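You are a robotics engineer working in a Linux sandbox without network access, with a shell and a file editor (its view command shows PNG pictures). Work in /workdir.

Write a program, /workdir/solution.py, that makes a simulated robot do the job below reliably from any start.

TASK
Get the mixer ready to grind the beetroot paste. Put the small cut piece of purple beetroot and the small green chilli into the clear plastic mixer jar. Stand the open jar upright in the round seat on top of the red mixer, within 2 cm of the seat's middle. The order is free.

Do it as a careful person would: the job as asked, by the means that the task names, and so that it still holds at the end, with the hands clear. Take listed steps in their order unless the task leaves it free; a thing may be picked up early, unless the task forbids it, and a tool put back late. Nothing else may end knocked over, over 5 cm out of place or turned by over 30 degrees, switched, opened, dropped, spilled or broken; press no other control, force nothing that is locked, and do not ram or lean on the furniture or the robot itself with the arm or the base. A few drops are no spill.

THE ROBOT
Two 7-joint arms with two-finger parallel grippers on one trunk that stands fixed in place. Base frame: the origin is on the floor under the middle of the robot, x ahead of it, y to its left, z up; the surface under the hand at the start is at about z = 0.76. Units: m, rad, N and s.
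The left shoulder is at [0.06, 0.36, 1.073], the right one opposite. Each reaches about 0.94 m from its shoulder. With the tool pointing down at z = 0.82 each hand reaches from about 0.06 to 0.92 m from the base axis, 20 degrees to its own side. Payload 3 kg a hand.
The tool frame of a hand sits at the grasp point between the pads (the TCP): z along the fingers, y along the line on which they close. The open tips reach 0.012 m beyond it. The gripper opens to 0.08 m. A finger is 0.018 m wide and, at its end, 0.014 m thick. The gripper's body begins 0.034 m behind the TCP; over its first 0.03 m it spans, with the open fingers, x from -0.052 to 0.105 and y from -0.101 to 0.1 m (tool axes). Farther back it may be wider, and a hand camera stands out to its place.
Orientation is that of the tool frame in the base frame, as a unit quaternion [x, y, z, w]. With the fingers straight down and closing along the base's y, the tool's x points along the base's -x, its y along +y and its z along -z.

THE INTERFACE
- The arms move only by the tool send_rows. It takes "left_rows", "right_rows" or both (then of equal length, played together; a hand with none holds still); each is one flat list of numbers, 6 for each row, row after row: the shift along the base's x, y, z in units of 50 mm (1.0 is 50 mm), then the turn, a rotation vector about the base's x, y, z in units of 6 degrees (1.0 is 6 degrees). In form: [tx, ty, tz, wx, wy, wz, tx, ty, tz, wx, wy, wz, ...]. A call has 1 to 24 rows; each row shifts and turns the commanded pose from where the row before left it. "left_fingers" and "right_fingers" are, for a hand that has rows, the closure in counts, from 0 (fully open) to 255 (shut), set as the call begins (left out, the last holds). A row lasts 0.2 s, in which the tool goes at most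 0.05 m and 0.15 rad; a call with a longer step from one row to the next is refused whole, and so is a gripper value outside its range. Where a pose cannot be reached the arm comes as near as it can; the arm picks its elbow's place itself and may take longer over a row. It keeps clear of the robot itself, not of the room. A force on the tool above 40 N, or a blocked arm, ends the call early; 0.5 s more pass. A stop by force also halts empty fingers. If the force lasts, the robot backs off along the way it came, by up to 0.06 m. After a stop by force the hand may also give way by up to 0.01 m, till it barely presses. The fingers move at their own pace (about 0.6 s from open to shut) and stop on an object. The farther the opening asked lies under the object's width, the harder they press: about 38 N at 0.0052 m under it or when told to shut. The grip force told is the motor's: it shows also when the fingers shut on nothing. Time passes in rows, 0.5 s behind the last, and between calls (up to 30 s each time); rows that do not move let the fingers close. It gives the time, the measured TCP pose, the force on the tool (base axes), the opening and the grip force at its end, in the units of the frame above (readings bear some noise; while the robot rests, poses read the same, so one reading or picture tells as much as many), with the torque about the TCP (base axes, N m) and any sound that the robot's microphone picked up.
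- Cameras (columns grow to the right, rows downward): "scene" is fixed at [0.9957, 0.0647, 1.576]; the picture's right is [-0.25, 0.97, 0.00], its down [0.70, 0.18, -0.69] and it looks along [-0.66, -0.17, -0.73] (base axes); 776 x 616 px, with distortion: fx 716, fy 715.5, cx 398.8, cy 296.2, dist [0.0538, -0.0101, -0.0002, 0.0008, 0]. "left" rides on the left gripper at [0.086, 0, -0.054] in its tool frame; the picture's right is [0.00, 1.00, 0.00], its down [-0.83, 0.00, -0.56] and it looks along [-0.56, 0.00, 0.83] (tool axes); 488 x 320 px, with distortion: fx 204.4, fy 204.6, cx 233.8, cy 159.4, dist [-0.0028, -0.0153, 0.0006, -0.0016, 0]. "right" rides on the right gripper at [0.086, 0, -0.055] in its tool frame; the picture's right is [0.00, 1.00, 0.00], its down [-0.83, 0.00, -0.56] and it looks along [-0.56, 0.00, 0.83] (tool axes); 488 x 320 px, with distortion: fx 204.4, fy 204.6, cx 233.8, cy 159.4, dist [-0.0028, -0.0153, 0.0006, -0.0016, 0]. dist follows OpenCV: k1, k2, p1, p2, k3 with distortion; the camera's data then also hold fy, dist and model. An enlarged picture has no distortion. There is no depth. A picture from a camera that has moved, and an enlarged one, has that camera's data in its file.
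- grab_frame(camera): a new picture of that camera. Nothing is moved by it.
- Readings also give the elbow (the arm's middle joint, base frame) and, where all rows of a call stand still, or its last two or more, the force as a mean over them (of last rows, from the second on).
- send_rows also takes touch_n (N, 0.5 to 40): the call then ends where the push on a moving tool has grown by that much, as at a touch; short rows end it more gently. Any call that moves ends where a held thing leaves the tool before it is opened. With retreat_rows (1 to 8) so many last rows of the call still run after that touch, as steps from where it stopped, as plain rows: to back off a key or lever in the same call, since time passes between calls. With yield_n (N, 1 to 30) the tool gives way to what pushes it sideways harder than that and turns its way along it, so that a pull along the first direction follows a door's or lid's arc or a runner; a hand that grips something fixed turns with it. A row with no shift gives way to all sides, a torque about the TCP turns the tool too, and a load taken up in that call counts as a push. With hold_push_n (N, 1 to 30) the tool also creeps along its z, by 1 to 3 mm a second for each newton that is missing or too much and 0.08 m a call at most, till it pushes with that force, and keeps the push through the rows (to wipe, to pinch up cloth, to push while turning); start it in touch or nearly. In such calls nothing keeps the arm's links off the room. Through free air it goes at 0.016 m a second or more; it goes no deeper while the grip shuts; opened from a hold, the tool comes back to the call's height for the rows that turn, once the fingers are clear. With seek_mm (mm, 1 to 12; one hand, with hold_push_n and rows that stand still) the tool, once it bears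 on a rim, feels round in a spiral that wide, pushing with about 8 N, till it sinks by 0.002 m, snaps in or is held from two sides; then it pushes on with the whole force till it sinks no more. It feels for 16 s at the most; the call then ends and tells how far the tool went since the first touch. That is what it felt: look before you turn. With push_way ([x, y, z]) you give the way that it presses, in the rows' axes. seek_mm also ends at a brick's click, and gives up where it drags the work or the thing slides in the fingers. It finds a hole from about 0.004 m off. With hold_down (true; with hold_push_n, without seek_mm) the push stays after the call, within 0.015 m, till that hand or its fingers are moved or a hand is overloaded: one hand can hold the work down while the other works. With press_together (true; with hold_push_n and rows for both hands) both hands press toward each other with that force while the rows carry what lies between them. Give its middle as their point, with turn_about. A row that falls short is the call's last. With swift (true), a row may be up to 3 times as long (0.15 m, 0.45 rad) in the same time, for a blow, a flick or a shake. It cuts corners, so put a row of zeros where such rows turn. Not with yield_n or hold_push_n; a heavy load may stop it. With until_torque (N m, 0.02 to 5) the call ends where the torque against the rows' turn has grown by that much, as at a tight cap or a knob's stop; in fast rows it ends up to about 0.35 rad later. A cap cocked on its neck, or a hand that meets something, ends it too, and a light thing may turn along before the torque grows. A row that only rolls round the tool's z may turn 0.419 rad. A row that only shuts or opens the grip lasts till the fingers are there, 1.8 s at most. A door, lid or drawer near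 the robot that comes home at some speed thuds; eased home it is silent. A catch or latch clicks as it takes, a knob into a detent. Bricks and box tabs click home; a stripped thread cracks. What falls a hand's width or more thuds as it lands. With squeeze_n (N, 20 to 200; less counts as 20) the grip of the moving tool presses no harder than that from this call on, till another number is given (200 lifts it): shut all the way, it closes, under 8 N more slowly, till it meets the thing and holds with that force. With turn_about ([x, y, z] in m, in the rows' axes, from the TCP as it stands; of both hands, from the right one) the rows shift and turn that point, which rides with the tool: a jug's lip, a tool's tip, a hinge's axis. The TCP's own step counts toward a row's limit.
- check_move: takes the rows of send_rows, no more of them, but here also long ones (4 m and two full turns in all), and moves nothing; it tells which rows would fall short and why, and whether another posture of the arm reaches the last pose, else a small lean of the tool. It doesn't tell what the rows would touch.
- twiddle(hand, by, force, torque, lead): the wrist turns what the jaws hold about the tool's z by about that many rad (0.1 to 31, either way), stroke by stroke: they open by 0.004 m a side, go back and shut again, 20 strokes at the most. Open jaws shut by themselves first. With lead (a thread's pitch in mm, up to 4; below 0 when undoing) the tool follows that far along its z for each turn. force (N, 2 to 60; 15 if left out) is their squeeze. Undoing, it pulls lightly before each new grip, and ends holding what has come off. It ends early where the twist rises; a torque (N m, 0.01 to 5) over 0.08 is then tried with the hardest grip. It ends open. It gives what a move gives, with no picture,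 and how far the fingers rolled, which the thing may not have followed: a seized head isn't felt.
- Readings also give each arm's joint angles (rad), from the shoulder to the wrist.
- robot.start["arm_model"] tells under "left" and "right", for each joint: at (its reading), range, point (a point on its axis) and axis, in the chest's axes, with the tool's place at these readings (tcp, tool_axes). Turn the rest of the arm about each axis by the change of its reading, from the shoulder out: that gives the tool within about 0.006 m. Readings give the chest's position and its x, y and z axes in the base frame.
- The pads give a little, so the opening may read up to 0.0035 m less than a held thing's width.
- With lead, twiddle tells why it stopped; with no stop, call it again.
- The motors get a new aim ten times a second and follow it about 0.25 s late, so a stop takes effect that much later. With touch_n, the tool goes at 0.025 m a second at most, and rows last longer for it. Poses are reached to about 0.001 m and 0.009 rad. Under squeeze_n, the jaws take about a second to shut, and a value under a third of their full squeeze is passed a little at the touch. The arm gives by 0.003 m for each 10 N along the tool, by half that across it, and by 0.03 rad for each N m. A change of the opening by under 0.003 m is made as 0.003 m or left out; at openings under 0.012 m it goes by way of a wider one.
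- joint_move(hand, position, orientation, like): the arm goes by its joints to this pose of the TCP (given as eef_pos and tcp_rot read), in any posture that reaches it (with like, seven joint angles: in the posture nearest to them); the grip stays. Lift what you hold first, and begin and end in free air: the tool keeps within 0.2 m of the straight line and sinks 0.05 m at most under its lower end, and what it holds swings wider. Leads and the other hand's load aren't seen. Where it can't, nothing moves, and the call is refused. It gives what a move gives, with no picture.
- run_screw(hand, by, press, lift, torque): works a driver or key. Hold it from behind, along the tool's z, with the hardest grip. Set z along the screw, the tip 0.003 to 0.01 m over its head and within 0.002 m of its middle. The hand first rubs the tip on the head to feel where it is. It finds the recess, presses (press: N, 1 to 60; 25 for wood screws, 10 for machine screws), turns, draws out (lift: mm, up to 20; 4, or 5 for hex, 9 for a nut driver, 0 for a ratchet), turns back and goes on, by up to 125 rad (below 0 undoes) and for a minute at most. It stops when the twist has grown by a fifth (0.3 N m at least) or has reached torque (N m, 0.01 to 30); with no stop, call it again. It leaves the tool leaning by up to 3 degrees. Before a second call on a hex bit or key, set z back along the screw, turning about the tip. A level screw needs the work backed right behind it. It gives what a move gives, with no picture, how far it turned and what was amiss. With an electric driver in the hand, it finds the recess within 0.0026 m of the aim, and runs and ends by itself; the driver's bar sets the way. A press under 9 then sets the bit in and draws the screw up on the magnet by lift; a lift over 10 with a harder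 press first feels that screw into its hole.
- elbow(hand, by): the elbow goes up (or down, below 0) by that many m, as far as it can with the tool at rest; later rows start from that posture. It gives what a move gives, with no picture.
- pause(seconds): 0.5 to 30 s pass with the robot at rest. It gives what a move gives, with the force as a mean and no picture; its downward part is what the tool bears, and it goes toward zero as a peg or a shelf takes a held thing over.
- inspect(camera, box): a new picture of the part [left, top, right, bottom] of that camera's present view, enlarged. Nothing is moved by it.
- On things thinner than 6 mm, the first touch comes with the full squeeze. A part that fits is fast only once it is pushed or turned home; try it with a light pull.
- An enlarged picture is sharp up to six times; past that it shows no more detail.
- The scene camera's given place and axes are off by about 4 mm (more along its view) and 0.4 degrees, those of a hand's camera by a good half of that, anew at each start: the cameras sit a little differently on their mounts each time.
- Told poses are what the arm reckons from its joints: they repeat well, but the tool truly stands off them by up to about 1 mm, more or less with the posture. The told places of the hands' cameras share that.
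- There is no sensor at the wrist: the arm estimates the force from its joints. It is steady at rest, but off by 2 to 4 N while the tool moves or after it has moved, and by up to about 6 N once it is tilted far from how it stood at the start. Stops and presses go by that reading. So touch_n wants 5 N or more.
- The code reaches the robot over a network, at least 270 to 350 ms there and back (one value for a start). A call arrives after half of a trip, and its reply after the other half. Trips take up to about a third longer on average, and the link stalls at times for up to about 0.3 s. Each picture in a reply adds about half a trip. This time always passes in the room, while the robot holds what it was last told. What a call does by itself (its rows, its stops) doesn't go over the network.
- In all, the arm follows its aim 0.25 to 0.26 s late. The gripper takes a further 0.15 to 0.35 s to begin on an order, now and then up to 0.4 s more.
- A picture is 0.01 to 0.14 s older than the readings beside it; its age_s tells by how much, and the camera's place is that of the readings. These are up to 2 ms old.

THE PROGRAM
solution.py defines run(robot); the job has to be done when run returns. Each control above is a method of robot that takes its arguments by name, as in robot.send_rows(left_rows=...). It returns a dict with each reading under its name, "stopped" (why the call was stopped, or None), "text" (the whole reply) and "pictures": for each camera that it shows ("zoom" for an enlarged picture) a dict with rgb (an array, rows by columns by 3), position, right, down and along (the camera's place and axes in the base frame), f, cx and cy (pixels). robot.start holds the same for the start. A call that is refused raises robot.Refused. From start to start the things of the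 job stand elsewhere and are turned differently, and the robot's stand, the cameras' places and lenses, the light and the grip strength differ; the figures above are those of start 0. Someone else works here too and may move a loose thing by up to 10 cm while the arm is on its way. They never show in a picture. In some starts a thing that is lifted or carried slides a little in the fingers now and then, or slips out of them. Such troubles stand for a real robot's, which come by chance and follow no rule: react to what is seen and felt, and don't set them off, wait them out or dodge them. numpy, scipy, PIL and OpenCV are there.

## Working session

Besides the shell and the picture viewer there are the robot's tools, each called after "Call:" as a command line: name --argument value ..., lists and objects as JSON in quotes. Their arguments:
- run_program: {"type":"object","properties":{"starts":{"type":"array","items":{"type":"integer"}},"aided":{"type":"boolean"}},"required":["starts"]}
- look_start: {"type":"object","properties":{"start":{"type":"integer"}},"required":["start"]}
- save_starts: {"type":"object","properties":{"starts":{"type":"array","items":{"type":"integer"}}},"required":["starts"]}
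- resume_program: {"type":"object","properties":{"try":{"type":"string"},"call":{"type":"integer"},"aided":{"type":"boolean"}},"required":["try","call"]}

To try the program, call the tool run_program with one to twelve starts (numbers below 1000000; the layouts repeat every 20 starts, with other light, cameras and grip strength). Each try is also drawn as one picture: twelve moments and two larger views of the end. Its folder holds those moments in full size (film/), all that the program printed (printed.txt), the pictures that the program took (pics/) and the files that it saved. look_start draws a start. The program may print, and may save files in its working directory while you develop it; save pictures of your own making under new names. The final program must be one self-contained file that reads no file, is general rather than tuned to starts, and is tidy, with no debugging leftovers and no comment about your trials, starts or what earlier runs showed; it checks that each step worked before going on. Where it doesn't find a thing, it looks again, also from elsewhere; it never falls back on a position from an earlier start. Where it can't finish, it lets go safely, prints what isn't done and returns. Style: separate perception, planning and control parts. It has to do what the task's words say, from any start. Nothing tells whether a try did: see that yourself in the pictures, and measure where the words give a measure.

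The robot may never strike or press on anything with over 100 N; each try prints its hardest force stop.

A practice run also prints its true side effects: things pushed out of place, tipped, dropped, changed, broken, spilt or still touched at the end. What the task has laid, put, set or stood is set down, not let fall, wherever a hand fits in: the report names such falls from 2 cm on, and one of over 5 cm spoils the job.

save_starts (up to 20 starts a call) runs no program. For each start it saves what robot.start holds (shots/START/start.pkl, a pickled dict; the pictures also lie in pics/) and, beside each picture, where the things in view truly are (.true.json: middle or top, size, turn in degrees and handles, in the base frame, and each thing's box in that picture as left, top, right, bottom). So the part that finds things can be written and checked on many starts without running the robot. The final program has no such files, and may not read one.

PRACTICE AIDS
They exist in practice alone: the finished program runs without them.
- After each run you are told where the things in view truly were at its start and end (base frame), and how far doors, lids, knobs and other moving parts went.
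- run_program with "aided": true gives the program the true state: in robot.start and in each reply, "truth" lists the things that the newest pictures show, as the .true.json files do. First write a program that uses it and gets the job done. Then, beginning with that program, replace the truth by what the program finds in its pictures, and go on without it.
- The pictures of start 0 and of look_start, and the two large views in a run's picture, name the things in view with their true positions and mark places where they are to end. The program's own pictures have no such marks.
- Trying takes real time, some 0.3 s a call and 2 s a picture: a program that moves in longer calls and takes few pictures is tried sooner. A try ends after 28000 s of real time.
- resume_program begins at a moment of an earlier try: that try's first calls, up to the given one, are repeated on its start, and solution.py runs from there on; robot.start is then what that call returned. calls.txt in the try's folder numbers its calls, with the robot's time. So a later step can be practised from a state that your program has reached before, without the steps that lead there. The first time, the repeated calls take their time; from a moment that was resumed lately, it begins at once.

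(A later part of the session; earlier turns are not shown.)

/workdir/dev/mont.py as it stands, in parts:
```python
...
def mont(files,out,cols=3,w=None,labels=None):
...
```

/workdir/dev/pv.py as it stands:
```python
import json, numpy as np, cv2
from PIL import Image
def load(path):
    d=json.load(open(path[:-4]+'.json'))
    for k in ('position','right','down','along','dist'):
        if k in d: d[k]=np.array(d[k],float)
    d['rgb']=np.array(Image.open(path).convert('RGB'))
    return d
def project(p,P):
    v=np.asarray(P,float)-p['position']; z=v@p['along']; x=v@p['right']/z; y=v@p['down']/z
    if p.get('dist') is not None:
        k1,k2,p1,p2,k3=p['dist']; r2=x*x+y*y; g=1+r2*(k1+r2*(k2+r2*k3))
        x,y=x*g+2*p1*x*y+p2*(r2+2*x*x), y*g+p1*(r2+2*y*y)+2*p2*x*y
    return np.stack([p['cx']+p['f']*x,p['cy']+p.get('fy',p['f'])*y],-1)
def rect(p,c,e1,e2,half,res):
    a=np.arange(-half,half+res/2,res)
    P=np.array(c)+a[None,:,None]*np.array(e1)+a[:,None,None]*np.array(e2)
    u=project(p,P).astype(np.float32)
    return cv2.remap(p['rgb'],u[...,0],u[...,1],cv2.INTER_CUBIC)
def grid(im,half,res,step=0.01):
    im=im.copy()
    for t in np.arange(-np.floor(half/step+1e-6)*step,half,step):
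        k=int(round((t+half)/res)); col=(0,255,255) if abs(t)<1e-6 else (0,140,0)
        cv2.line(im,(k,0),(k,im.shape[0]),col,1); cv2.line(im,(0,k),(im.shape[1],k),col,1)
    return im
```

Call:
run_program --starts '[3,4,5,6,7,8,9,10]' --aided true

```text
start 3: the program ran to its end; ended at 131 s after 87 calls; force stops 0; side effects: none; picture: runs/005_start3/film.png
truly, at the start (base frame, m): beetroot piece middle [0.68, 0.15, 0.772], turned 90.0 degrees; mixer jar middle [0.47, -0.083, 0.802], turned 176.0 degrees; green chilli middle [0.682, 0.11, 0.768], turned 93.0 degrees; mixer seat top [0.644, -0.314, 0.91], turned -176.0 degrees; mixer safety pin middle [0.643, -0.291, 0.909], slid to -0.0 (shut 0.0, open 0.004); mixer drive coupling middle [0.644, -0.314, 0.907], turned to 0.0 degrees (shut 0.0, open 360.0); banana leaf middle [0.809, 0.403, 0.95], its own corners [[0.871, 0.301, 0.954], [0.852, 0.514, 0.955], [0.748, 0.505, 0.959], [0.766, 0.292, 0.958]], 100% lying open; steel spoon middle [0.884, 0.328, 0.953], turned 92.0 degrees; white plate middle [0.835, 0.403, 0.944], turned 90.0 degrees; big burner knob middle [0.66, 0.403, 0.843], turned to 0.0 degrees (shut 0.0, open 160.0); small steel plate middle [0.68, 0.12, 0.769], turned 90.0 degrees; mini mixer middle [0.644, -0.314, 0.845], turned -176.0 degrees; mixer knob middle [0.648, -0.372, 0.839], turned to 0.0 degrees (shut 0.0, open 60.0); mixer jar lid middle [0.5, 0.25, 0.781], turned 90.0 degrees; mixer plug middle [0.455, -0.29, 0.794], turned 90.0 degrees; mixer cord middle [0.572, -0.318, 0.79]
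truly, at the end (base frame, m): beetroot piece middle [0.644, -0.332, 0.931], turned 5.0 degrees; mixer jar middle [0.644, -0.314, 0.953], turned 177.0 degrees; green chilli middle [0.65, -0.341, 0.928], turned -169.0 degrees; mixer seat top [0.644, -0.314, 0.91], turned -176.0 degrees; mixer rotor middle [0.644, -0.314, 0.927], turned to 0.0 degrees (shut 0.0, open 360.0); batter tub middle [0.5, 0.45, 0.813], turned 90.0 degrees; mixer knob middle [0.648, -0.372, 0.839], turned to 0.0 degrees (shut 0.0, open 60.0); mini mixer middle [0.644, -0.314, 0.845], turned -176.0 degrees; mixer plug middle [0.455, -0.29, 0.794], turned 90.0 degrees; mixer jar lid middle [0.5, 0.25, 0.781], turned 90.0 degrees; big burner knob middle [0.66, 0.403, 0.843], turned to 0.0 degrees (shut 0.0, open 160.0); mixer cord middle [0.572, -0.318, 0.79]; banana leaf middle [0.809, 0.403, 0.95], its own corners [[0.871, 0.301, 0.954], [0.852, 0.514, 0.955], [0.748, 0.505, 0.959], [0.766, 0.292, 0.958]], 100% lying open; canister lid middle [0.71, -0.15, 0.832], turned 90.0 degrees
truly, parts that move: mixer safety pin slides from 0 (shut) to 4 (open) mm: -0 at the start, -0 to 2.4 on the way, 2.4 at the end; mixer drive coupling turns from 0 (shut) to 360 (open) degrees: 0 at the start, 0 to 0 on the way, 0 at the end; big burner knob turns from 0 (shut) to 160 (open) degrees: 0 at the start, 0 to 0 on the way, 0 at the end; mixer knob turns from 0 (shut) to 60 (open) degrees: 0 at the start, 0 to 0 on the way, 0 at the end; mixer rotor turns from 0 (shut) to 360 (open) degrees: 0 at the start, 0 to 0 on the way, 0 at the end

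start 4: the program ran to its end; ended at 127 s after 87 calls; force stops 0; side effects: none; picture: runs/005_start4/film.png
truly, at the start (base frame, m): beetroot piece middle [0.63, 0.1, 0.772], turned 90.0 degrees; mixer jar middle [0.381, -0.094, 0.802], turned -35.0 degrees; green chilli middle [0.632, 0.061, 0.768], turned 93.0 degrees; mixer seat top [0.528, -0.258, 0.91], turned -40.0 degrees; mixer safety pin middle [0.513, -0.275, 0.909], slid to -0.0 (shut 0.0, open 0.004); mixer drive coupling middle [0.528, -0.258, 0.907], turned to 0.0 degrees (shut 0.0, open 360.0); mini mixer middle [0.528, -0.258, 0.845], turned -40.0 degrees; mixer knob middle [0.566, -0.214, 0.839], turned to 0.0 degrees (shut 0.0, open 60.0); canister lid middle [0.66, -0.2, 0.832], turned 90.0 degrees; banana leaf middle [0.759, 0.353, 0.95], its own corners [[0.82, 0.251, 0.954], [0.802, 0.464, 0.955], [0.698, 0.455, 0.959], [0.716, 0.242, 0.958]], 100% lying open; steel canister middle [0.66, -0.2, 0.797], turned 90.0 degrees; mixer cord middle [0.591, -0.318, 0.773]; mixer jar lid middle [0.45, 0.2, 0.781], turned 90.0 degrees; big burner knob middle [0.61, 0.353, 0.843], turned to 0.0 degrees (shut 0.0, open 160.0); white plate middle [0.785, 0.353, 0.944], turned 90.0 degrees; steel spoon middle [0.834, 0.279, 0.953], turned 92.0 degrees
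truly, at the end (base frame, m): beetroot piece middle [0.52, -0.28, 0.931], turned -23.0 degrees; mixer jar middle [0.528, -0.258, 0.953], turned -35.0 degrees; green chilli middle [0.527, -0.259, 0.934], turned -4.0 degrees; mixer seat top [0.528, -0.258, 0.91], turned -40.0 degrees; mixer rotor middle [0.528, -0.258, 0.927], turned to 0.0 degrees (shut 0.0, open 360.0); batter tub middle [0.45, 0.4, 0.813], turned 90.0 degrees; mini mixer middle [0.528, -0.258, 0.845], turned -40.0 degrees; big burner knob middle [0.61, 0.353, 0.843], turned to 0.0 degrees (shut 0.0, open 160.0); mixer knob middle [0.566, -0.214, 0.839], turned to 0.0 degrees (shut 0.0, open 60.0); mixer plug middle [0.405, -0.34, 0.794], turned 90.0 degrees; mixer jar lid middle [0.45, 0.2, 0.781], turned 90.0 degrees; banana leaf middle [0.759, 0.353, 0.95], its own corners [[0.82, 0.251, 0.954], [0.802, 0.464, 0.955], [0.698, 0.455, 0.959], [0.716, 0.242, 0.958]], 100% lying open; canister lid middle [0.66, -0.2, 0.832], turned 90.0 degrees; mixer cord middle [0.591, -0.318, 0.773]; white plate middle [0.785, 0.353, 0.944], turned 90.0 degrees; steel canister middle [0.66, -0.2, 0.797], turned 90.0 degrees
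truly, parts that move: mixer safety pin slides from 0 (shut) to 4 (open) mm: -0 at the start, -0 to 2.4 on the way, 2.4 at the end; mixer drive coupling turns from 0 (shut) to 360 (open) degrees: 0 at the start, 0 to 0 on the way, 0 at the end; mixer knob turns from 0 (shut) to 60 (open) degrees: 0 at the start, 0 to 0 on the way, 0 at the end; big burner knob turns from 0 (shut) to 160 (open) degrees: 0 at the start, 0 to 0 on the way, 0 at the end; mixer rotor turns from 0 (shut) to 360 (open) degrees: 0 at the start, 0 to 0 on the way, 0 at the end

start 5: the program ran to its end; ended at 128 s after 87 calls; force stops 0; side effects: none; picture: runs/005_start5/film.png
truly, at the start (base frame, m): beetroot piece middle [0.63, 0.15, 0.772], turned 90.0 degrees; mixer jar middle [0.445, 0.118, 0.802], turned -108.0 degrees; green chilli middle [0.632, 0.11, 0.768], turned 93.0 degrees; mixer seat top [0.566, -0.275, 0.91], turned -173.0 degrees; banana leaf middle [0.759, 0.403, 0.95], its own corners [[0.821, 0.301, 0.954], [0.802, 0.514, 0.955], [0.698, 0.505, 0.959], [0.716, 0.292, 0.958]], 100% lying open; mixer drive coupling middle [0.566, -0.275, 0.907], turned to 0.0 degrees (shut 0.0, open 360.0); big burner knob middle [0.61, 0.403, 0.843], turned to 0.0 degrees (shut 0.0, open 160.0); white plate middle [0.785, 0.403, 0.944], turned 90.0 degrees; steel spoon middle [0.834, 0.328, 0.953], turned 92.0 degrees; mini mixer middle [0.566, -0.275, 0.845], turned -173.0 degrees; batter tub middle [0.45, 0.45, 0.813], turned 90.0 degrees; canister lid middle [0.66, -0.15, 0.832], turned 90.0 degrees; mixer jar lid middle [0.45, 0.25, 0.781], turned 90.0 degrees; mixer cord middle [0.501, -0.322, 0.809]; beetroot idli middle [0.814, 0.574, 0.91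]; steel canister middle [0.66, -0.15, 0.797], turned 90.0 degrees
truly, at the end (base frame, m): beetroot piece middle [0.565, -0.275, 0.938], turned -1.0 degrees; mixer jar middle [0.565, -0.275, 0.953], turned -108.0 degrees; green chilli middle [0.574, -0.304, 0.927], turned 15.0 degrees; mixer seat top [0.566, -0.275, 0.91], turned -173.0 degrees; mixer rotor middle [0.565, -0.275, 0.927], turned to -0.1 degrees (shut 0.0, open 360.0); mixer knob middle [0.573, -0.332, 0.839], turned to 0.0 degrees (shut 0.0, open 60.0); mini mixer middle [0.566, -0.275, 0.845], turned -173.0 degrees; batter tub middle [0.45, 0.45, 0.813], turned 90.0 degrees; big burner knob middle [0.61, 0.403, 0.843], turned to 0.0 degrees (shut 0.0, open 160.0); mixer cord middle [0.501, -0.322, 0.809]; mixer jar lid middle [0.45, 0.25, 0.781], turned 90.0 degrees; mixer plug middle [0.405, -0.29, 0.794], turned 90.0 degrees; banana leaf middle [0.759, 0.403, 0.95], its own corners [[0.821, 0.301, 0.954], [0.802, 0.514, 0.955], [0.698, 0.505, 0.959], [0.716, 0.292, 0.958]], 100% lying open; white plate middle [0.785, 0.403, 0.944], turned 90.0 degrees; canister lid middle [0.66, -0.15, 0.832], turned 90.0 degrees; steel canister middle [0.66, -0.15, 0.797], turned 90.0 degrees
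truly, parts that move: mixer drive coupling turns from 0 (shut) to 360 (open) degrees: 0 at the start, 0 to 0 on the way, 0 at the end; big burner knob turns from 0 (shut) to 160 (open) degrees: 0 at the start, 0 to 0 on the way, 0 at the end; mixer rotor turns from 0 (shut) to 360 (open) degrees: 0 at the start, -0.1 to 0 on the way, -0.1 at the end; mixer knob turns from 0 (shut) to 60 (open) degrees: 0 at the start, 0 to 0 on the way, 0 at the end

start 6: the program ran to its end; ended at 128 s after 83 calls; force stops 0; side effects: none; picture: runs/005_start6/film.png
truly, at the start (base frame, m): beetroot piece middle [0.58, 0.15, 0.772], turned 90.0 degrees; mixer jar middle [0.301, -0.009, 0.802], turned 177.0 degrees; green chilli middle [0.582, 0.11, 0.768], turned 93.0 degrees; mixer seat top [0.553, -0.298, 0.91], turned 76.0 degrees; mixer safety pin middle [0.575, -0.303, 0.909], slid to -0.0 (shut 0.0, open 0.004); mixer drive coupling middle [0.553, -0.298, 0.907], turned to 0.0 degrees (shut 0.0, open 360.0); mini mixer middle [0.553, -0.298, 0.845], turned 76.0 degrees; mixer knob middle [0.497, -0.284, 0.839], turned to 0.0 degrees (shut 0.0, open 60.0); canister lid middle [0.61, -0.15, 0.832], turned 90.0 degrees; banana leaf middle [0.709, 0.403, 0.95], its own corners [[0.77, 0.301, 0.954], [0.752, 0.514, 0.955], [0.648, 0.505, 0.959], [0.666, 0.292, 0.958]], 100% lying open; steel canister middle [0.61, -0.15, 0.797], turned 90.0 degrees; steel spoon middle [0.784, 0.329, 0.953], turned 92.0 degrees; white plate middle [0.735, 0.403, 0.944], turned 90.0 degrees; big burner knob middle [0.56, 0.403, 0.843], turned to 0.0 degrees (shut 0.0, open 160.0); mixer jar lid middle [0.4, 0.25, 0.781], turned 90.0 degrees; small steel plate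 middle [0.58, 0.12, 0.769], turned 90.0 degrees
truly, at the end (base frame, m): beetroot piece middle [0.553, -0.315, 0.931], turned -2.0 degrees; mixer jar middle [0.554, -0.298, 0.953], turned 177.0 degrees; green chilli middle [0.555, -0.327, 0.928], turned 2.0 degrees; mixer seat top [0.553, -0.298, 0.91], turned 76.0 degrees; mixer rotor middle [0.554, -0.298, 0.927], turned to 0.0 degrees (shut 0.0, open 360.0); big burner knob middle [0.56, 0.403, 0.843], turned to 0.0 degrees (shut 0.0, open 160.0); mixer knob middle [0.497, -0.284, 0.839], turned to 0.0 degrees (shut 0.0, open 60.0); mini mixer middle [0.553, -0.298, 0.845], turned 76.0 degrees; batter tub middle [0.4, 0.45, 0.813], turned 90.0 degrees; banana leaf middle [0.709, 0.403, 0.95], its own corners [[0.77, 0.301, 0.954], [0.752, 0.514, 0.955], [0.648, 0.505, 0.959], [0.666, 0.292, 0.958]], 100% lying open; mixer jar lid middle [0.4, 0.25, 0.781], turned 90.0 degrees; white plate middle [0.735, 0.403, 0.944], turned 90.0 degrees; mixer plug middle [0.355, -0.29, 0.794], turned 90.0 degrees; canister lid middle [0.61, -0.15, 0.832], turned 90.0 degrees; steel spoon middle [0.784, 0.329, 0.953], turned 92.0 degrees; mixer cord middle [0.429, -0.225, 0.771]
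truly, parts that move: mixer safety pin slides from 0 (shut) to 4 (open) mm: -0 at the start, -0 to -0 on the way, -0 at the end; mixer drive coupling turns from 0 (shut) to 360 (open) degrees: 0 at the start, 0 to 0 on the way, 0 at the end; mixer knob turns from 0 (shut) to 60 (open) degrees: 0 at the start, 0 to 0 on the way, 0 at the end; big burner knob turns from 0 (shut) to 160 (open) degrees: 0 at the start, 0 to 0 on the way, 0 at the end; mixer rotor turns from 0 (shut) to 360 (open) degrees: 0 at the start, 0 to 0 on the way, 0 at the end

start 7: the program ran to its end; ended at 129 s after 83 calls; force stops 0; side effects: none; picture: runs/005_start7/film.png
truly, at the start (base frame, m): beetroot piece middle [0.63, 0.15, 0.772], turned 90.0 degrees; mixer jar middle [0.443, 0.094, 0.802], turned -46.0 degrees; green chilli middle [0.632, 0.111, 0.768], turned 93.0 degrees; mixer seat top [0.724, -0.294, 0.91], turned 40.0 degrees; mixer drive coupling middle [0.724, -0.294, 0.907], turned to 0.0 degrees (shut 0.0, open 360.0); mixer safety pin middle [0.739, -0.311, 0.909], slid to -0.0 (shut 0.0, open 0.004); mixer plug middle [0.405, -0.29, 0.794], turned 90.0 degrees; canister lid middle [0.66, -0.15, 0.832], turned 90.0 degrees; mixer knob middle [0.687, -0.25, 0.839], turned to 0.0 degrees (shut 0.0, open 60.0); big burner knob middle [0.61, 0.403, 0.843], turned to 0.0 degrees (shut 0.0, open 160.0); banana leaf middle [0.759, 0.403, 0.95], its own corners [[0.82, 0.301, 0.954], [0.802, 0.514, 0.955], [0.698, 0.505, 0.959], [0.716, 0.292, 0.958]], 100% lying open; mixer jar lid middle [0.45, 0.25, 0.781], turned 90.0 degrees; mixer cord middle [0.559, -0.219, 0.769]; mini mixer middle [0.724, -0.294, 0.845], turned 40.0 degrees;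 white plate middle [0.785, 0.403, 0.944], turned 90.0 degrees; batter tub middle [0.45, 0.45, 0.813], turned 90.0 degrees
truly, at the end (base frame, m): beetroot piece middle [0.719, -0.298, 0.937], turned -4.0 degrees; mixer jar middle [0.724, -0.293, 0.953], turned -46.0 degrees; green chilli middle [0.712, -0.32, 0.928], turned -23.0 degrees; mixer seat top [0.724, -0.294, 0.91], turned 40.0 degrees; mixer rotor middle [0.724, -0.293, 0.927], turned to -0.0 degrees (shut 0.0, open 360.0); batter tub middle [0.45, 0.45, 0.813], turned 90.0 degrees; big burner knob middle [0.61, 0.403, 0.843], turned to 0.0 degrees (shut 0.0, open 160.0); mixer jar lid middle [0.45, 0.25, 0.781], turned 90.0 degrees; mixer plug middle [0.405, -0.29, 0.794], turned 90.0 degrees; mixer knob middle [0.687, -0.25, 0.839], turned to 0.0 degrees (shut 0.0, open 60.0); banana leaf middle [0.759, 0.403, 0.95], its own corners [[0.82, 0.301, 0.954], [0.802, 0.514, 0.955], [0.698, 0.505, 0.959], [0.716, 0.292, 0.958]], 100% lying open; mini mixer middle [0.724, -0.294, 0.845], turned 40.0 degrees; white plate middle [0.785, 0.403, 0.944], turned 90.0 degrees; canister lid middle [0.66, -0.15, 0.832], turned 90.0 degrees; mixer cord middle [0.559, -0.219, 0.769]; steel canister middle [0.66, -0.15, 0.797], turned 90.0 degrees
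truly, parts that move: mixer drive coupling turns from 0 (shut) to 360 (open) degrees: 0 at the start, 0 to 0 on the way, 0 at the end; mixer safety pin slides from 0 (shut) to 4 (open) mm: -0 at the start, -0 to 2.4 on the way, 2.4 at the end; mixer knob turns from 0 (shut) to 60 (open) degrees: 0 at the start, 0 to 0 on the way, 0 at the end; big burner knob turns from 0 (shut) to 160 (open) degrees: 0 at the start, 0 to 0 on the way, 0 at the end; mixer rotor turns from 0 (shut) to 360 (open) degrees: 0 at the start, 0 to 0 on the way, -0 at the end

start 8: the program ran to its end; ended at 134 s after 83 calls; force stops 0; side effects: none; picture: runs/005_start8/film.png
truly, at the start (base frame, m): beetroot piece middle [0.68, 0.1, 0.772], turned 90.0 degrees; mixer jar middle [0.423, 0.013, 0.802], turned 140.0 degrees; green chilli middle [0.682, 0.061, 0.768], turned 93.0 degrees; mixer seat top [0.748, -0.334, 0.91], turned 79.0 degrees; banana leaf middle [0.809, 0.353, 0.95], its own corners [[0.87, 0.252, 0.954], [0.852, 0.464, 0.955], [0.748, 0.455, 0.959], [0.766, 0.242, 0.958]], 100% lying open; white plate middle [0.835, 0.353, 0.944], turned 90.0 degrees; mixer drive coupling middle [0.748, -0.334, 0.907], turned to 0.0 degrees (shut 0.0, open 360.0); steel spoon middle [0.884, 0.279, 0.953], turned 92.0 degrees; big burner knob middle [0.66, 0.353, 0.843], turned to 0.0 degrees (shut 0.0, open 160.0); mixer safety pin middle [0.771, -0.338, 0.909], slid to -0.0 (shut 0.0, open 0.004); mixer knob middle [0.692, -0.322, 0.839], turned to 0.0 degrees (shut 0.0, open 60.0); canister lid middle [0.71, -0.2, 0.832], turned 90.0 degrees; mixer plug middle [0.455, -0.34, 0.794], turned 90.0 degrees; mixer jar lid middle [0.5, 0.2, 0.781],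 turned 90.0 degrees; mini mixer middle [0.748, -0.334, 0.845], turned 79.0 degrees; mixer cord middle [0.583, -0.279, 0.769]
truly, at the end (base frame, m): beetroot piece middle [0.745, -0.345, 0.935], turned -20.0 degrees; mixer jar middle [0.747, -0.335, 0.953], turned 140.0 degrees; green chilli middle [0.752, -0.308, 0.927], turned -5.0 degrees; mixer seat top [0.748, -0.334, 0.91], turned 79.0 degrees; batter tub middle [0.5, 0.4, 0.813], turned 90.0 degrees; mixer rotor middle [0.747, -0.335, 0.927], turned to 0.2 degrees (shut 0.0, open 360.0); mixer plug middle [0.455, -0.34, 0.794], turned 90.0 degrees; big burner knob middle [0.66, 0.353, 0.843], turned to 0.0 degrees (shut 0.0, open 160.0); mixer knob middle [0.692, -0.322, 0.839], turned to 0.0 degrees (shut 0.0, open 60.0); mixer jar lid middle [0.5, 0.2, 0.781], turned 90.0 degrees; mixer cord middle [0.583, -0.279, 0.769]; mini mixer middle [0.748, -0.334, 0.845], turned 79.0 degrees; canister lid middle [0.71, -0.2, 0.832], turned 90.0 degrees; banana leaf middle [0.809, 0.353, 0.95], its own corners [[0.87, 0.252, 0.954], [0.852, 0.464, 0.955], [0.748, 0.455, 0.959], [0.766, 0.242, 0.958]], 100% lying open; steel canister middle [0.71, -0.2, 0.797], turned 90.0 degrees
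truly, parts that move: mixer drive coupling turns from 0 (shut) to 360 (open) degrees: 0 at the start, 0 to 0 on the way, 0 at the end; big burner knob turns from 0 (shut) to 160 (open) degrees: 0 at the start, 0 to 0 on the way, 0 at the end; mixer safety pin slides from 0 (shut) to 4 (open) mm: -0 at the start, -0 to 2.4 on the way, 2.4 at the end; mixer knob turns from 0 (shut) to 60 (open) degrees: 0 at the start, 0 to 0 on the way, 0 at the end; mixer rotor turns from 0 (shut) to 360 (open) degrees: 0 at the start, 0 to 0.2 on the way, 0.2 at the end

start 9: the program ran to its end; ended at 123 s after 83 calls; force stops 0; side effects: none; picture: runs/005_start9/film.png
truly, at the start (base frame, m): beetroot piece middle [0.58, 0.1, 0.772], turned 90.0 degrees; mixer jar middle [0.355, -0.032, 0.802], turned 7.0 degrees; green chilli middle [0.582, 0.06, 0.768], turned 93.0 degrees; mixer seat top [0.551, -0.323, 0.91], turned -103.0 degrees; mixer safety pin middle [0.529, -0.318, 0.909], slid to -0.0 (shut 0.0, open 0.004); mixer drive coupling middle [0.551, -0.323, 0.907], turned to 0.0 degrees (shut 0.0, open 360.0); mini mixer middle [0.551, -0.323, 0.845], turned -103.0 degrees; mixer knob middle [0.607, -0.336, 0.839], turned to 0.0 degrees (shut 0.0, open 60.0); canister lid middle [0.61, -0.2, 0.832], turned 90.0 degrees; banana leaf middle [0.709, 0.353, 0.95], its own corners [[0.77, 0.251, 0.954], [0.752, 0.464, 0.955], [0.648, 0.455, 0.959], [0.666, 0.242, 0.958]], 100% lying open; mixer cord middle [0.535, -0.418, 0.787]; white plate middle [0.735, 0.353, 0.944], turned 90.0 degrees; steel spoon middle [0.784, 0.279, 0.953], turned 92.0 degrees; big burner knob middle [0.56, 0.353, 0.843], turned to 0.0 degrees (shut 0.0, open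 160.0); steel canister middle [0.61, -0.2, 0.797], turned 90.0 degrees; mixer plug middle [0.355, -0.34, 0.794], turned 90.0 degrees
truly, at the end (base frame, m): beetroot piece middle [0.551, -0.323, 0.938], turned -2.0 degrees; mixer jar middle [0.55, -0.323, 0.953], turned 7.0 degrees; green chilli middle [0.551, -0.325, 0.948], turned -2.0 degrees; mixer seat top [0.551, -0.323, 0.91], turned -103.0 degrees; mixer rotor middle [0.55, -0.323, 0.927], turned to 0.0 degrees (shut 0.0, open 360.0); big burner knob middle [0.56, 0.353, 0.843], turned to 0.0 degrees (shut 0.0, open 160.0); mini mixer middle [0.551, -0.323, 0.845], turned -103.0 degrees; batter tub middle [0.4, 0.4, 0.813], turned 90.0 degrees; mixer knob middle [0.607, -0.336, 0.839], turned to 0.0 degrees (shut 0.0, open 60.0); banana leaf middle [0.709, 0.353, 0.95], its own corners [[0.77, 0.251, 0.954], [0.752, 0.464, 0.955], [0.648, 0.455, 0.959], [0.666, 0.242, 0.958]], 100% lying open; white plate middle [0.735, 0.353, 0.944], turned 90.0 degrees; canister lid middle [0.61, -0.2, 0.832], turned 90.0 degrees; mixer cord middle [0.535, -0.418, 0.787]; mixer jar lid middle [0.4, 0.2, 0.781], turned 90.0 degrees; mixer plug middle [0.355, -0.34, 0.794], turned 90.0 degrees; steel spoon middle [0.784, 0.279, 0.953], turned 92.0 degrees
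truly, parts that move: mixer safety pin slides from 0 (shut) to 4 (open) mm: -0 at the start, -0 to 2.4 on the way, 2.4 at the end; mixer drive coupling turns from 0 (shut) to 360 (open) degrees: 0 at the start, 0 to 0 on the way, -0 at the end; mixer knob turns from 0 (shut) to 60 (open) degrees: 0 at the start, 0 to 0 on the way, 0 at the end; big burner knob turns from 0 (shut) to 160 (open) degrees: 0 at the start, 0 to 0 on the way, 0 at the end; mixer rotor turns from 0 (shut) to 360 (open) degrees: 0 at the start, 0 to 0 on the way, 0 at the end

start 10: the program ran to its end; ended at 130 s after 87 calls; force stops 0; side effects: none; picture: runs/005_start10/film.png
truly, at the start (base frame, m): beetroot piece middle [0.68, 0.15, 0.772], turned 90.0 degrees; mixer jar middle [0.503, 0.106, 0.802], turned -172.0 degrees; green chilli middle [0.682, 0.111, 0.768], turned 93.0 degrees; mixer seat top [0.71, -0.285, 0.91], turned -101.0 degrees; mixer safety pin middle [0.688, -0.28, 0.909], slid to -0.0 (shut 0.0, open 0.004); mixer drive coupling middle [0.71, -0.285, 0.907], turned to 0.0 degrees (shut 0.0, open 360.0); banana leaf middle [0.809, 0.403, 0.95], its own corners [[0.87, 0.302, 0.954], [0.852, 0.514, 0.955], [0.748, 0.505, 0.959], [0.766, 0.292, 0.958]], 100% lying open; big burner knob middle [0.66, 0.403, 0.843], turned to 0.0 degrees (shut 0.0, open 160.0); white plate middle [0.835, 0.403, 0.944], turned 90.0 degrees; steel spoon middle [0.884, 0.329, 0.953], turned 92.0 degrees; mini mixer middle [0.71, -0.285, 0.845], turned -101.0 degrees; mixer jar lid middle [0.5, 0.25, 0.781], turned 90.0 degrees; canister lid middle [0.71, -0.15, 0.832], turned 90.0 degrees; mixer knob middle [0.767, -0.296, 0.839], turned to 0.0 degrees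 (shut 0.0, open 60.0); small steel plate middle [0.68, 0.12, 0.769], turned 90.0 degrees; mixer rotor middle [0.503, 0.106, 0.776], turned to 0.0 degrees (shut 0.0, open 360.0)
truly, at the end (base frame, m): beetroot piece middle [0.71, -0.286, 0.938], turned 1.0 degrees; mixer jar middle [0.711, -0.286, 0.953], turned -172.0 degrees; green chilli middle [0.71, -0.287, 0.948], turned -2.0 degrees; mixer seat top [0.71, -0.285, 0.91], turned -101.0 degrees; mixer rotor middle [0.711, -0.286, 0.927], turned to -0.0 degrees (shut 0.0, open 360.0); batter tub middle [0.5, 0.45, 0.813], turned 90.0 degrees; mixer plug middle [0.455, -0.29, 0.794], turned 90.0 degrees; mixer jar lid middle [0.5, 0.25, 0.781], turned 90.0 degrees; big burner knob middle [0.66, 0.403, 0.843], turned to 0.0 degrees (shut 0.0, open 160.0); mini mixer middle [0.71, -0.285, 0.845], turned -101.0 degrees; mixer knob middle [0.767, -0.296, 0.839], turned to 0.0 degrees (shut 0.0, open 60.0); mixer cord middle [0.668, -0.356, 0.77]; banana leaf middle [0.809, 0.403, 0.95], its own corners [[0.87, 0.302, 0.954], [0.852, 0.514, 0.955], [0.748, 0.505, 0.959], [0.766, 0.292, 0.958]], 100% lying open; canister lid middle [0.71, -0.15, 0.832], turned 90.0 degrees
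truly, parts that move: mixer safety pin slides from 0 (shut) to 4 (open) mm: -0 at the start, -0 to 2.4 on the way, 2.4 at the end; mixer drive coupling turns from 0 (shut) to 360 (open) degrees: 0 at the start, 0 to 0 on the way, 0 at the end; big burner knob turns from 0 (shut) to 160 (open) degrees: 0 at the start, 0 to 0 on the way, 0 at the end; mixer knob turns from 0 (shut) to 60 (open) degrees: 0 at the start, 0 to 0 on the way, 0 at the end; mixer rotor turns from 0 (shut) to 360 (open) degrees: 0 at the start, 0 to 0 on the way, -0 at the end
```

```bash
cd /workdir; python3 - <<'E'
import pickle,numpy as np,glob
for s in range(3,11):
    L=pickle.load(open(f'runs/005_start{s}/log.pkl','rb'))
    print('start',s)
    prev=None
    txt=open(f'runs/005_start{s}/log.txt').read()
    import re
    print('   extra:',set(re.findall(r"\['[^\]]*\]$",txt,flags=re.M)), 'LOST' in txt)
    # report moves of things not held
    last={}
    for e in L:
        for n in ('beetroot piece','green chilli','mixer jar','mini mixer','small steel plate','steel canister','mixer jar lid'):
            if n in e['seen']:
                c=np.array(e['truth'][n]['centre'])
                if n in last and np.linalg.norm(c-last[n])>0.004 and e['tag'] not in('held1','jar_held','jar_held_low','in_jar','after','jar_up','seat_hover','seat_low','seated'): print('   moved',n,e['tag'],last[n],c)
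                last[n]=c
    # in-hand
    for n,tags,hand in(('beetroot piece',('held0','held1','jar_held','jar_held_low','in_jar'),'left'),('green chilli',('held0','held1','jar_held','jar_held_low','in_jar'),'left'),('mixer jar',('jar_grip','jar_up','seat_hover','seat_low','seated'),'right')):
        out=[]
        for e in L:
            if e['tag'] in tags and n in e['seen'] and e['state']:
                d=np.array(e['truth'][n]['centre'])-e['state'][hand+'_eef_pos']
                if np.linalg.norm(d)<0.035: out.append(np.round(d[2]*1000).astype(int))
            elif e['tag'] in tags and n in e['seen']:
                p=e['pic']; d=np.array(e['truth'][n]['centre'])-p['position']
                if np.linalg.norm(d)<0.125 : out.append(int(round((d[2]+0.054)*1000)))
        print('   ',n,out)
E
grep -c . runs/005_start3/log.txt; grep -n "TOUCH\|stopped" runs/005_start*/log.txt | cut -c1-140 | grep right
```

```text
start 3
   extra: set() False
   moved green chilli piece_low [0.682 0.11  0.768] [0.705 0.09  0.768]
    beetroot piece [-10, -10, -10, -10, -10, -33]
    green chilli [-14, -11, -11, -10, -11, -11]
    mixer jar [-19, -19, -19, -19, -19]
start 4
   extra: set() False
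   moved green chilli piece_low [0.632 0.06  0.768] [0.659 0.076 0.768]
    beetroot piece [-10, -9, -10, -10, -10, -39]
    green chilli [-14, -12, -12, -12, -12, -11]
    mixer jar [-20, -20, -20, -20, -20]
start 5
   extra: set() False
   moved beetroot piece piece_low [0.63  0.15  0.772] [0.6   0.152 0.772]
    beetroot piece [-13, -13, -13, -14, -14, -32]
    green chilli [-17, -11, -11, -12, -11, -10]
    mixer jar [-19, -18, -18, -18, -19]
start 6
   extra: set() False
    beetroot piece [-10, -10, -10, -10, -9, -33]
    green chilli [-14, -11, -11, -11, -11, -11]
    mixer jar [-20, -21, -20, -20, -19]
start 7
   extra: set() False
    beetroot piece [-9, -10, -9, -10, -9, -33]
    green chilli [-13, -11, -11, -11, -11, -11]
    mixer jar [-20, -20, -19, -19, -19]
start 8
   extra: set() False
    beetroot piece [-10, -9, -10, -10, -10, -35]
    green chilli [-14, -10, -11, -10, -11, -11]
    mixer jar [-20, -19, -19, -19, -20]
start 9
   extra: set() False
    beetroot piece [-9, -9, -10, -10, -10, -31]
    green chilli [-13, -11, -10, -11, -11, -10]
    mixer jar [-20, -19, -20, -20, -19]
start 10
   extra: set() False
   moved green chilli piece_low [0.682 0.11  0.768] [0.695 0.15  0.768]
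    beetroot piece [-10, -9, -10, -10, -10, -32]
    green chilli [-14, -11, -11, -11, -10, -11]
    mixer jar [-22, -21, -21, -21, -21]
87
runs/005_start10/log.txt:81:go right [ 0.71  -0.285  0.96 ] -> [0.7106, -0.2853, 0.9746] F [0.0, -1.1, 0.4] open 0.0751 42.0 stop stopped in
runs/005_start3/log.txt:81:go right [ 0.644 -0.314  0.96 ] -> [0.6441, -0.3142, 0.9719] F [0.3, -0.5, -0.9] open 0.0752 32.1 stop stopped in
runs/005_start4/log.txt:81:go right [ 0.528 -0.258  0.96 ] -> [0.5286, -0.2583, 0.9731] F [-0.7, -0.8, -0.2] open 0.0752 38.0 stop stopped i
runs/005_start5/log.txt:81:go right [ 0.566 -0.275  0.96 ] -> [0.5656, -0.2751, 0.9724] F [1.8, -0.6, 0.6] open 0.075 39.3 stop stopped in r
runs/005_start6/log.txt:77:go right [ 0.553 -0.298  0.96 ] -> [0.5539, -0.2984, 0.9731] F [0.4, -0.8, 0.4] open 0.0751 35.0 stop stopped in 
runs/005_start7/log.txt:77:go right [ 0.724 -0.294  0.96 ] -> [0.7239, -0.2936, 0.9728] F [0.5, 1.4, 3.7] open 0.0749 28.0 stop stopped in r
runs/005_start8/log.txt:77:go right [ 0.748 -0.334  0.96 ] -> [0.7485, -0.3338, 0.9731] F [0.4, 2.2, -1.0] open 0.0751 33.7 stop stopped in 
runs/005_start9/log.txt:77:go right [ 0.551 -0.323  0.96 ] -> [0.5507, -0.3231, 0.973] F [-0.8, 1.2, 0.5] open 0.0751 27.8 stop stopped in r
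```

```bash
cd /workdir; cat > dev/data.py <<'E'
import pickle,glob,json,numpy as np
def logs(pattern='runs/00[35]_start*/log.pkl'):
    for f in sorted(glob.glob(pattern)):
        if '003_start1' in f or '003_start2' in f:
            L=pickle.load(open(f,'rb'))[:7]
        else: L=pickle.load(open(f,'rb'))
        for i,e in enumerate(L):
            e['run']=f.split('/')[1]; e['i']=i
            yield e
def shots():
    for d in sorted(glob.glob('shots/*'),key=lambda s:int(s.split('/')[1])):
        s=pickle.load(open(d+'/start.pkl','rb')); T={}
        for c in ('scene','left','right'):
            for t in json.load(open(f'{d}/pics/000_{c}.true.json'))['things']: T.setdefault(t['name'],t)
        for c in ('scene','left','right'):
            yield dict(tag='start',cam=c,pic=s['pictures'][c],truth=T,run=d,i=0)
E
python3 - <<'E'
import sys; sys.path.insert(0,'dev')
from pv import *; from mont import mont; from data import *
def crop(e,P,k,sc):
    u=project(e['pic'],P); im=cv2.getRectSubPix(e['pic']['rgb'],(2*k,2*k),(float(u[0]),float(u[1]))); return cv2.resize(im,None,fx=sc,fy=sc,interpolation=cv2.INTER_CUBIC)
E=list(logs())
runs=sorted({e['run'] for e in E})
ims=[]
runs=[r for r in runs if r not in('003_start1','003_start2')]
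for tag,n,k in (('piece_high','beetroot piece',40),('piece_mid','beetroot piece',40),('piece_low','beetroot piece',60),('piece_at','beetroot piece',80),('after','mixer jar',80),('jar0','mixer jar',80),('done','mixer jar',80)):
    for r in runs:
        c=[e for e in E if e['run']==r and e['tag']==tag]
        e=c[-1] if tag=='after' else c[0]
        ims.append(crop(e,np.array(e['truth'][n]['centre'])+([0,0,0.015] if 'jar' in n else 0),k,80/k))
mont(ims,'out/a.png',len(runs))
E
```

```text
(no output)
```

View /workdir/out/a.png

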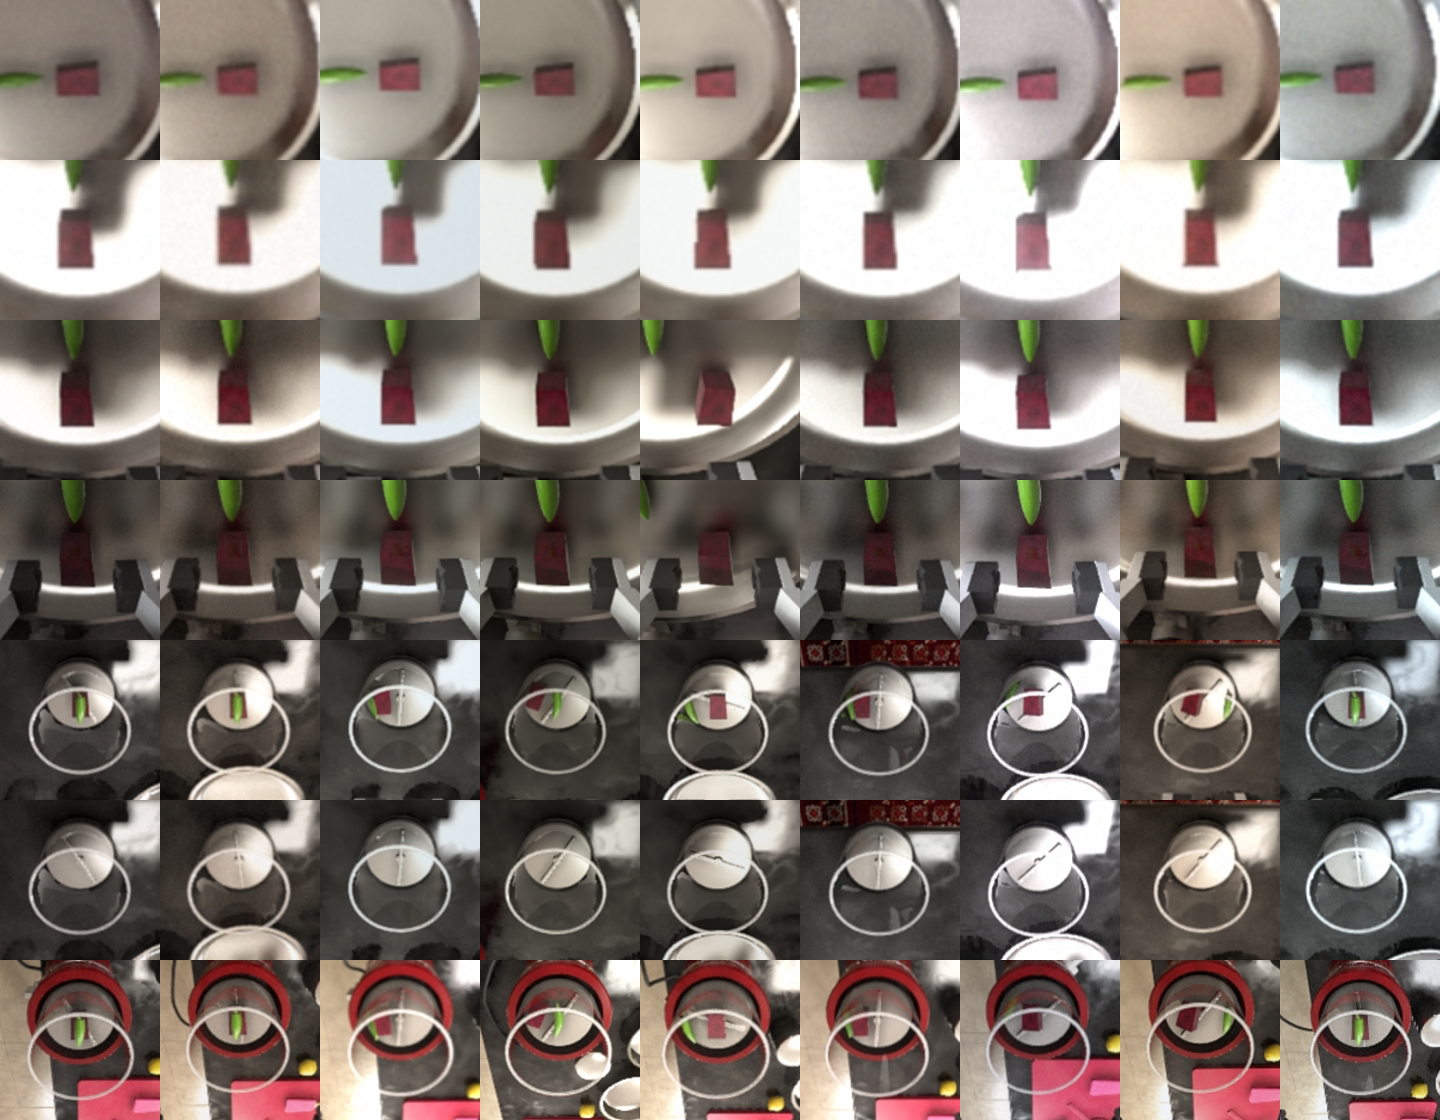

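```bash
cd /workdir; python3 - <<'E'
import sys; sys.path.insert(0,'dev')
from pv import *; from mont import mont; from data import *
E=list(logs()); S=list(shots())
for r,n in (('005_start3','green chilli'),('005_start4','green chilli'),('005_start5','beetroot piece'),('005_start10','green chilli')):
    print(r,[(e['truth'][n]['yaw']) for e in E if e['run']==r and e['tag']=='piece_low'])
# stove corner
A=np.zeros((3,3));b=np.zeros(3)
for s,uv in ((4,(512,240)),(6,(545,144)),(1,(572,248)),(16,(573,452)),(8,(556,271)),(18,(456,224))):
    e=[x for x in S if x['run']==f'shots/{s}' and x['cam']=='scene'][0]; p=e['pic']
    K=np.array([[p['f'],0,p['cx']],[0,p['fy'],p['cy']],[0,0,1]])
    x,y=cv2.undistortPoints(np.array([[uv]],float),K,p['dist'])[0,0]
    d=x*p['right']+y*p['down']+p['along']; d/=np.linalg.norm(d)
    o=p['position']-np.array(e['truth']['beetroot piece']['centre'])*[1,1,0]
    M=np.eye(3)-np.outer(d,d); A+=M; b+=M@o
print('stove corner rel beet',np.linalg.solve(A,b))
def col(e,P):
    u=project(e['pic'],P)
    if not(0<=u[0]<e['pic']['rgb'].shape[1]-1 and 0<=u[1]<e['pic']['rgb'].shape[0]-1): return None
    return e['pic']['rgb'][int(round(u[1])),int(round(u[0]))]
for tag in ('piece_high','piece_mid','piece_low','piece_at'):
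    L=[]
    for r in sorted({e['run'] for e in E}):
        e=[e for e in E if e['run']==r and e['tag']==tag]
        if e: e=e[0]; c=np.array(e['truth']['beetroot piece']['centre']); L.append(str(col(e,c+[0,0,0.008]))+str(col(e,c+[0.022,-0.02,-0.008])))
    print(tag,*L[:7])
ims=[]
for tag in ('jar_low','jar_up','seat_hover','seat_low'):
    for r in ('005_start3','005_start6','005_start8'):
        ims.append([e for e in E if e['run']==r and e['tag']==tag][-1]['pic']['rgb'])
mont(ims,'out/a.png',3)
E
```

```text
005_start3 [93.0, 107.0, 107.0]
005_start4 [93.0, 90.0, 90.0]
005_start5 [88.0, 88.0, -1.0]
005_start10 [93.0, 91.0, 91.0]
stove corner rel beet [-0.01357356  0.08252494  0.88154166]
piece_high [97 58 60][148 137 128] [149  72  77][187 180 160] [114  62  66][179 168 154] [113  59  62][169 154 140] [146  74  83][186 180 168] [97 58 59][145 138 124] [131  78  80][198 185 171]
piece_mid [99 66 68][254 254 254] [135  88  83][255 255 255] [122  79  76][254 252 250] [111  64  65][250 247 245] [123  78  82][219 228 234] [95 54 53][236 239 238] [119  72  71][245 247 246]
piece_low [58 26 29][91 83 76] [92 52 50][109 102  87] [85 36 40][107  97  86] [87 35 40][99 90 76] [92 43 49][105  98  88] [75 28 33][95 86 76] [94 52 53][80 72 64]
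piece_at [34 19 20][47 44 40] [52 36 33][55 51 45] [52 34 32][75 70 64] [44 28 26][57 50 44] [56 37 35][71 67 61] [46 29 27][59 54 49] [49 33 33][81 76 70]
```

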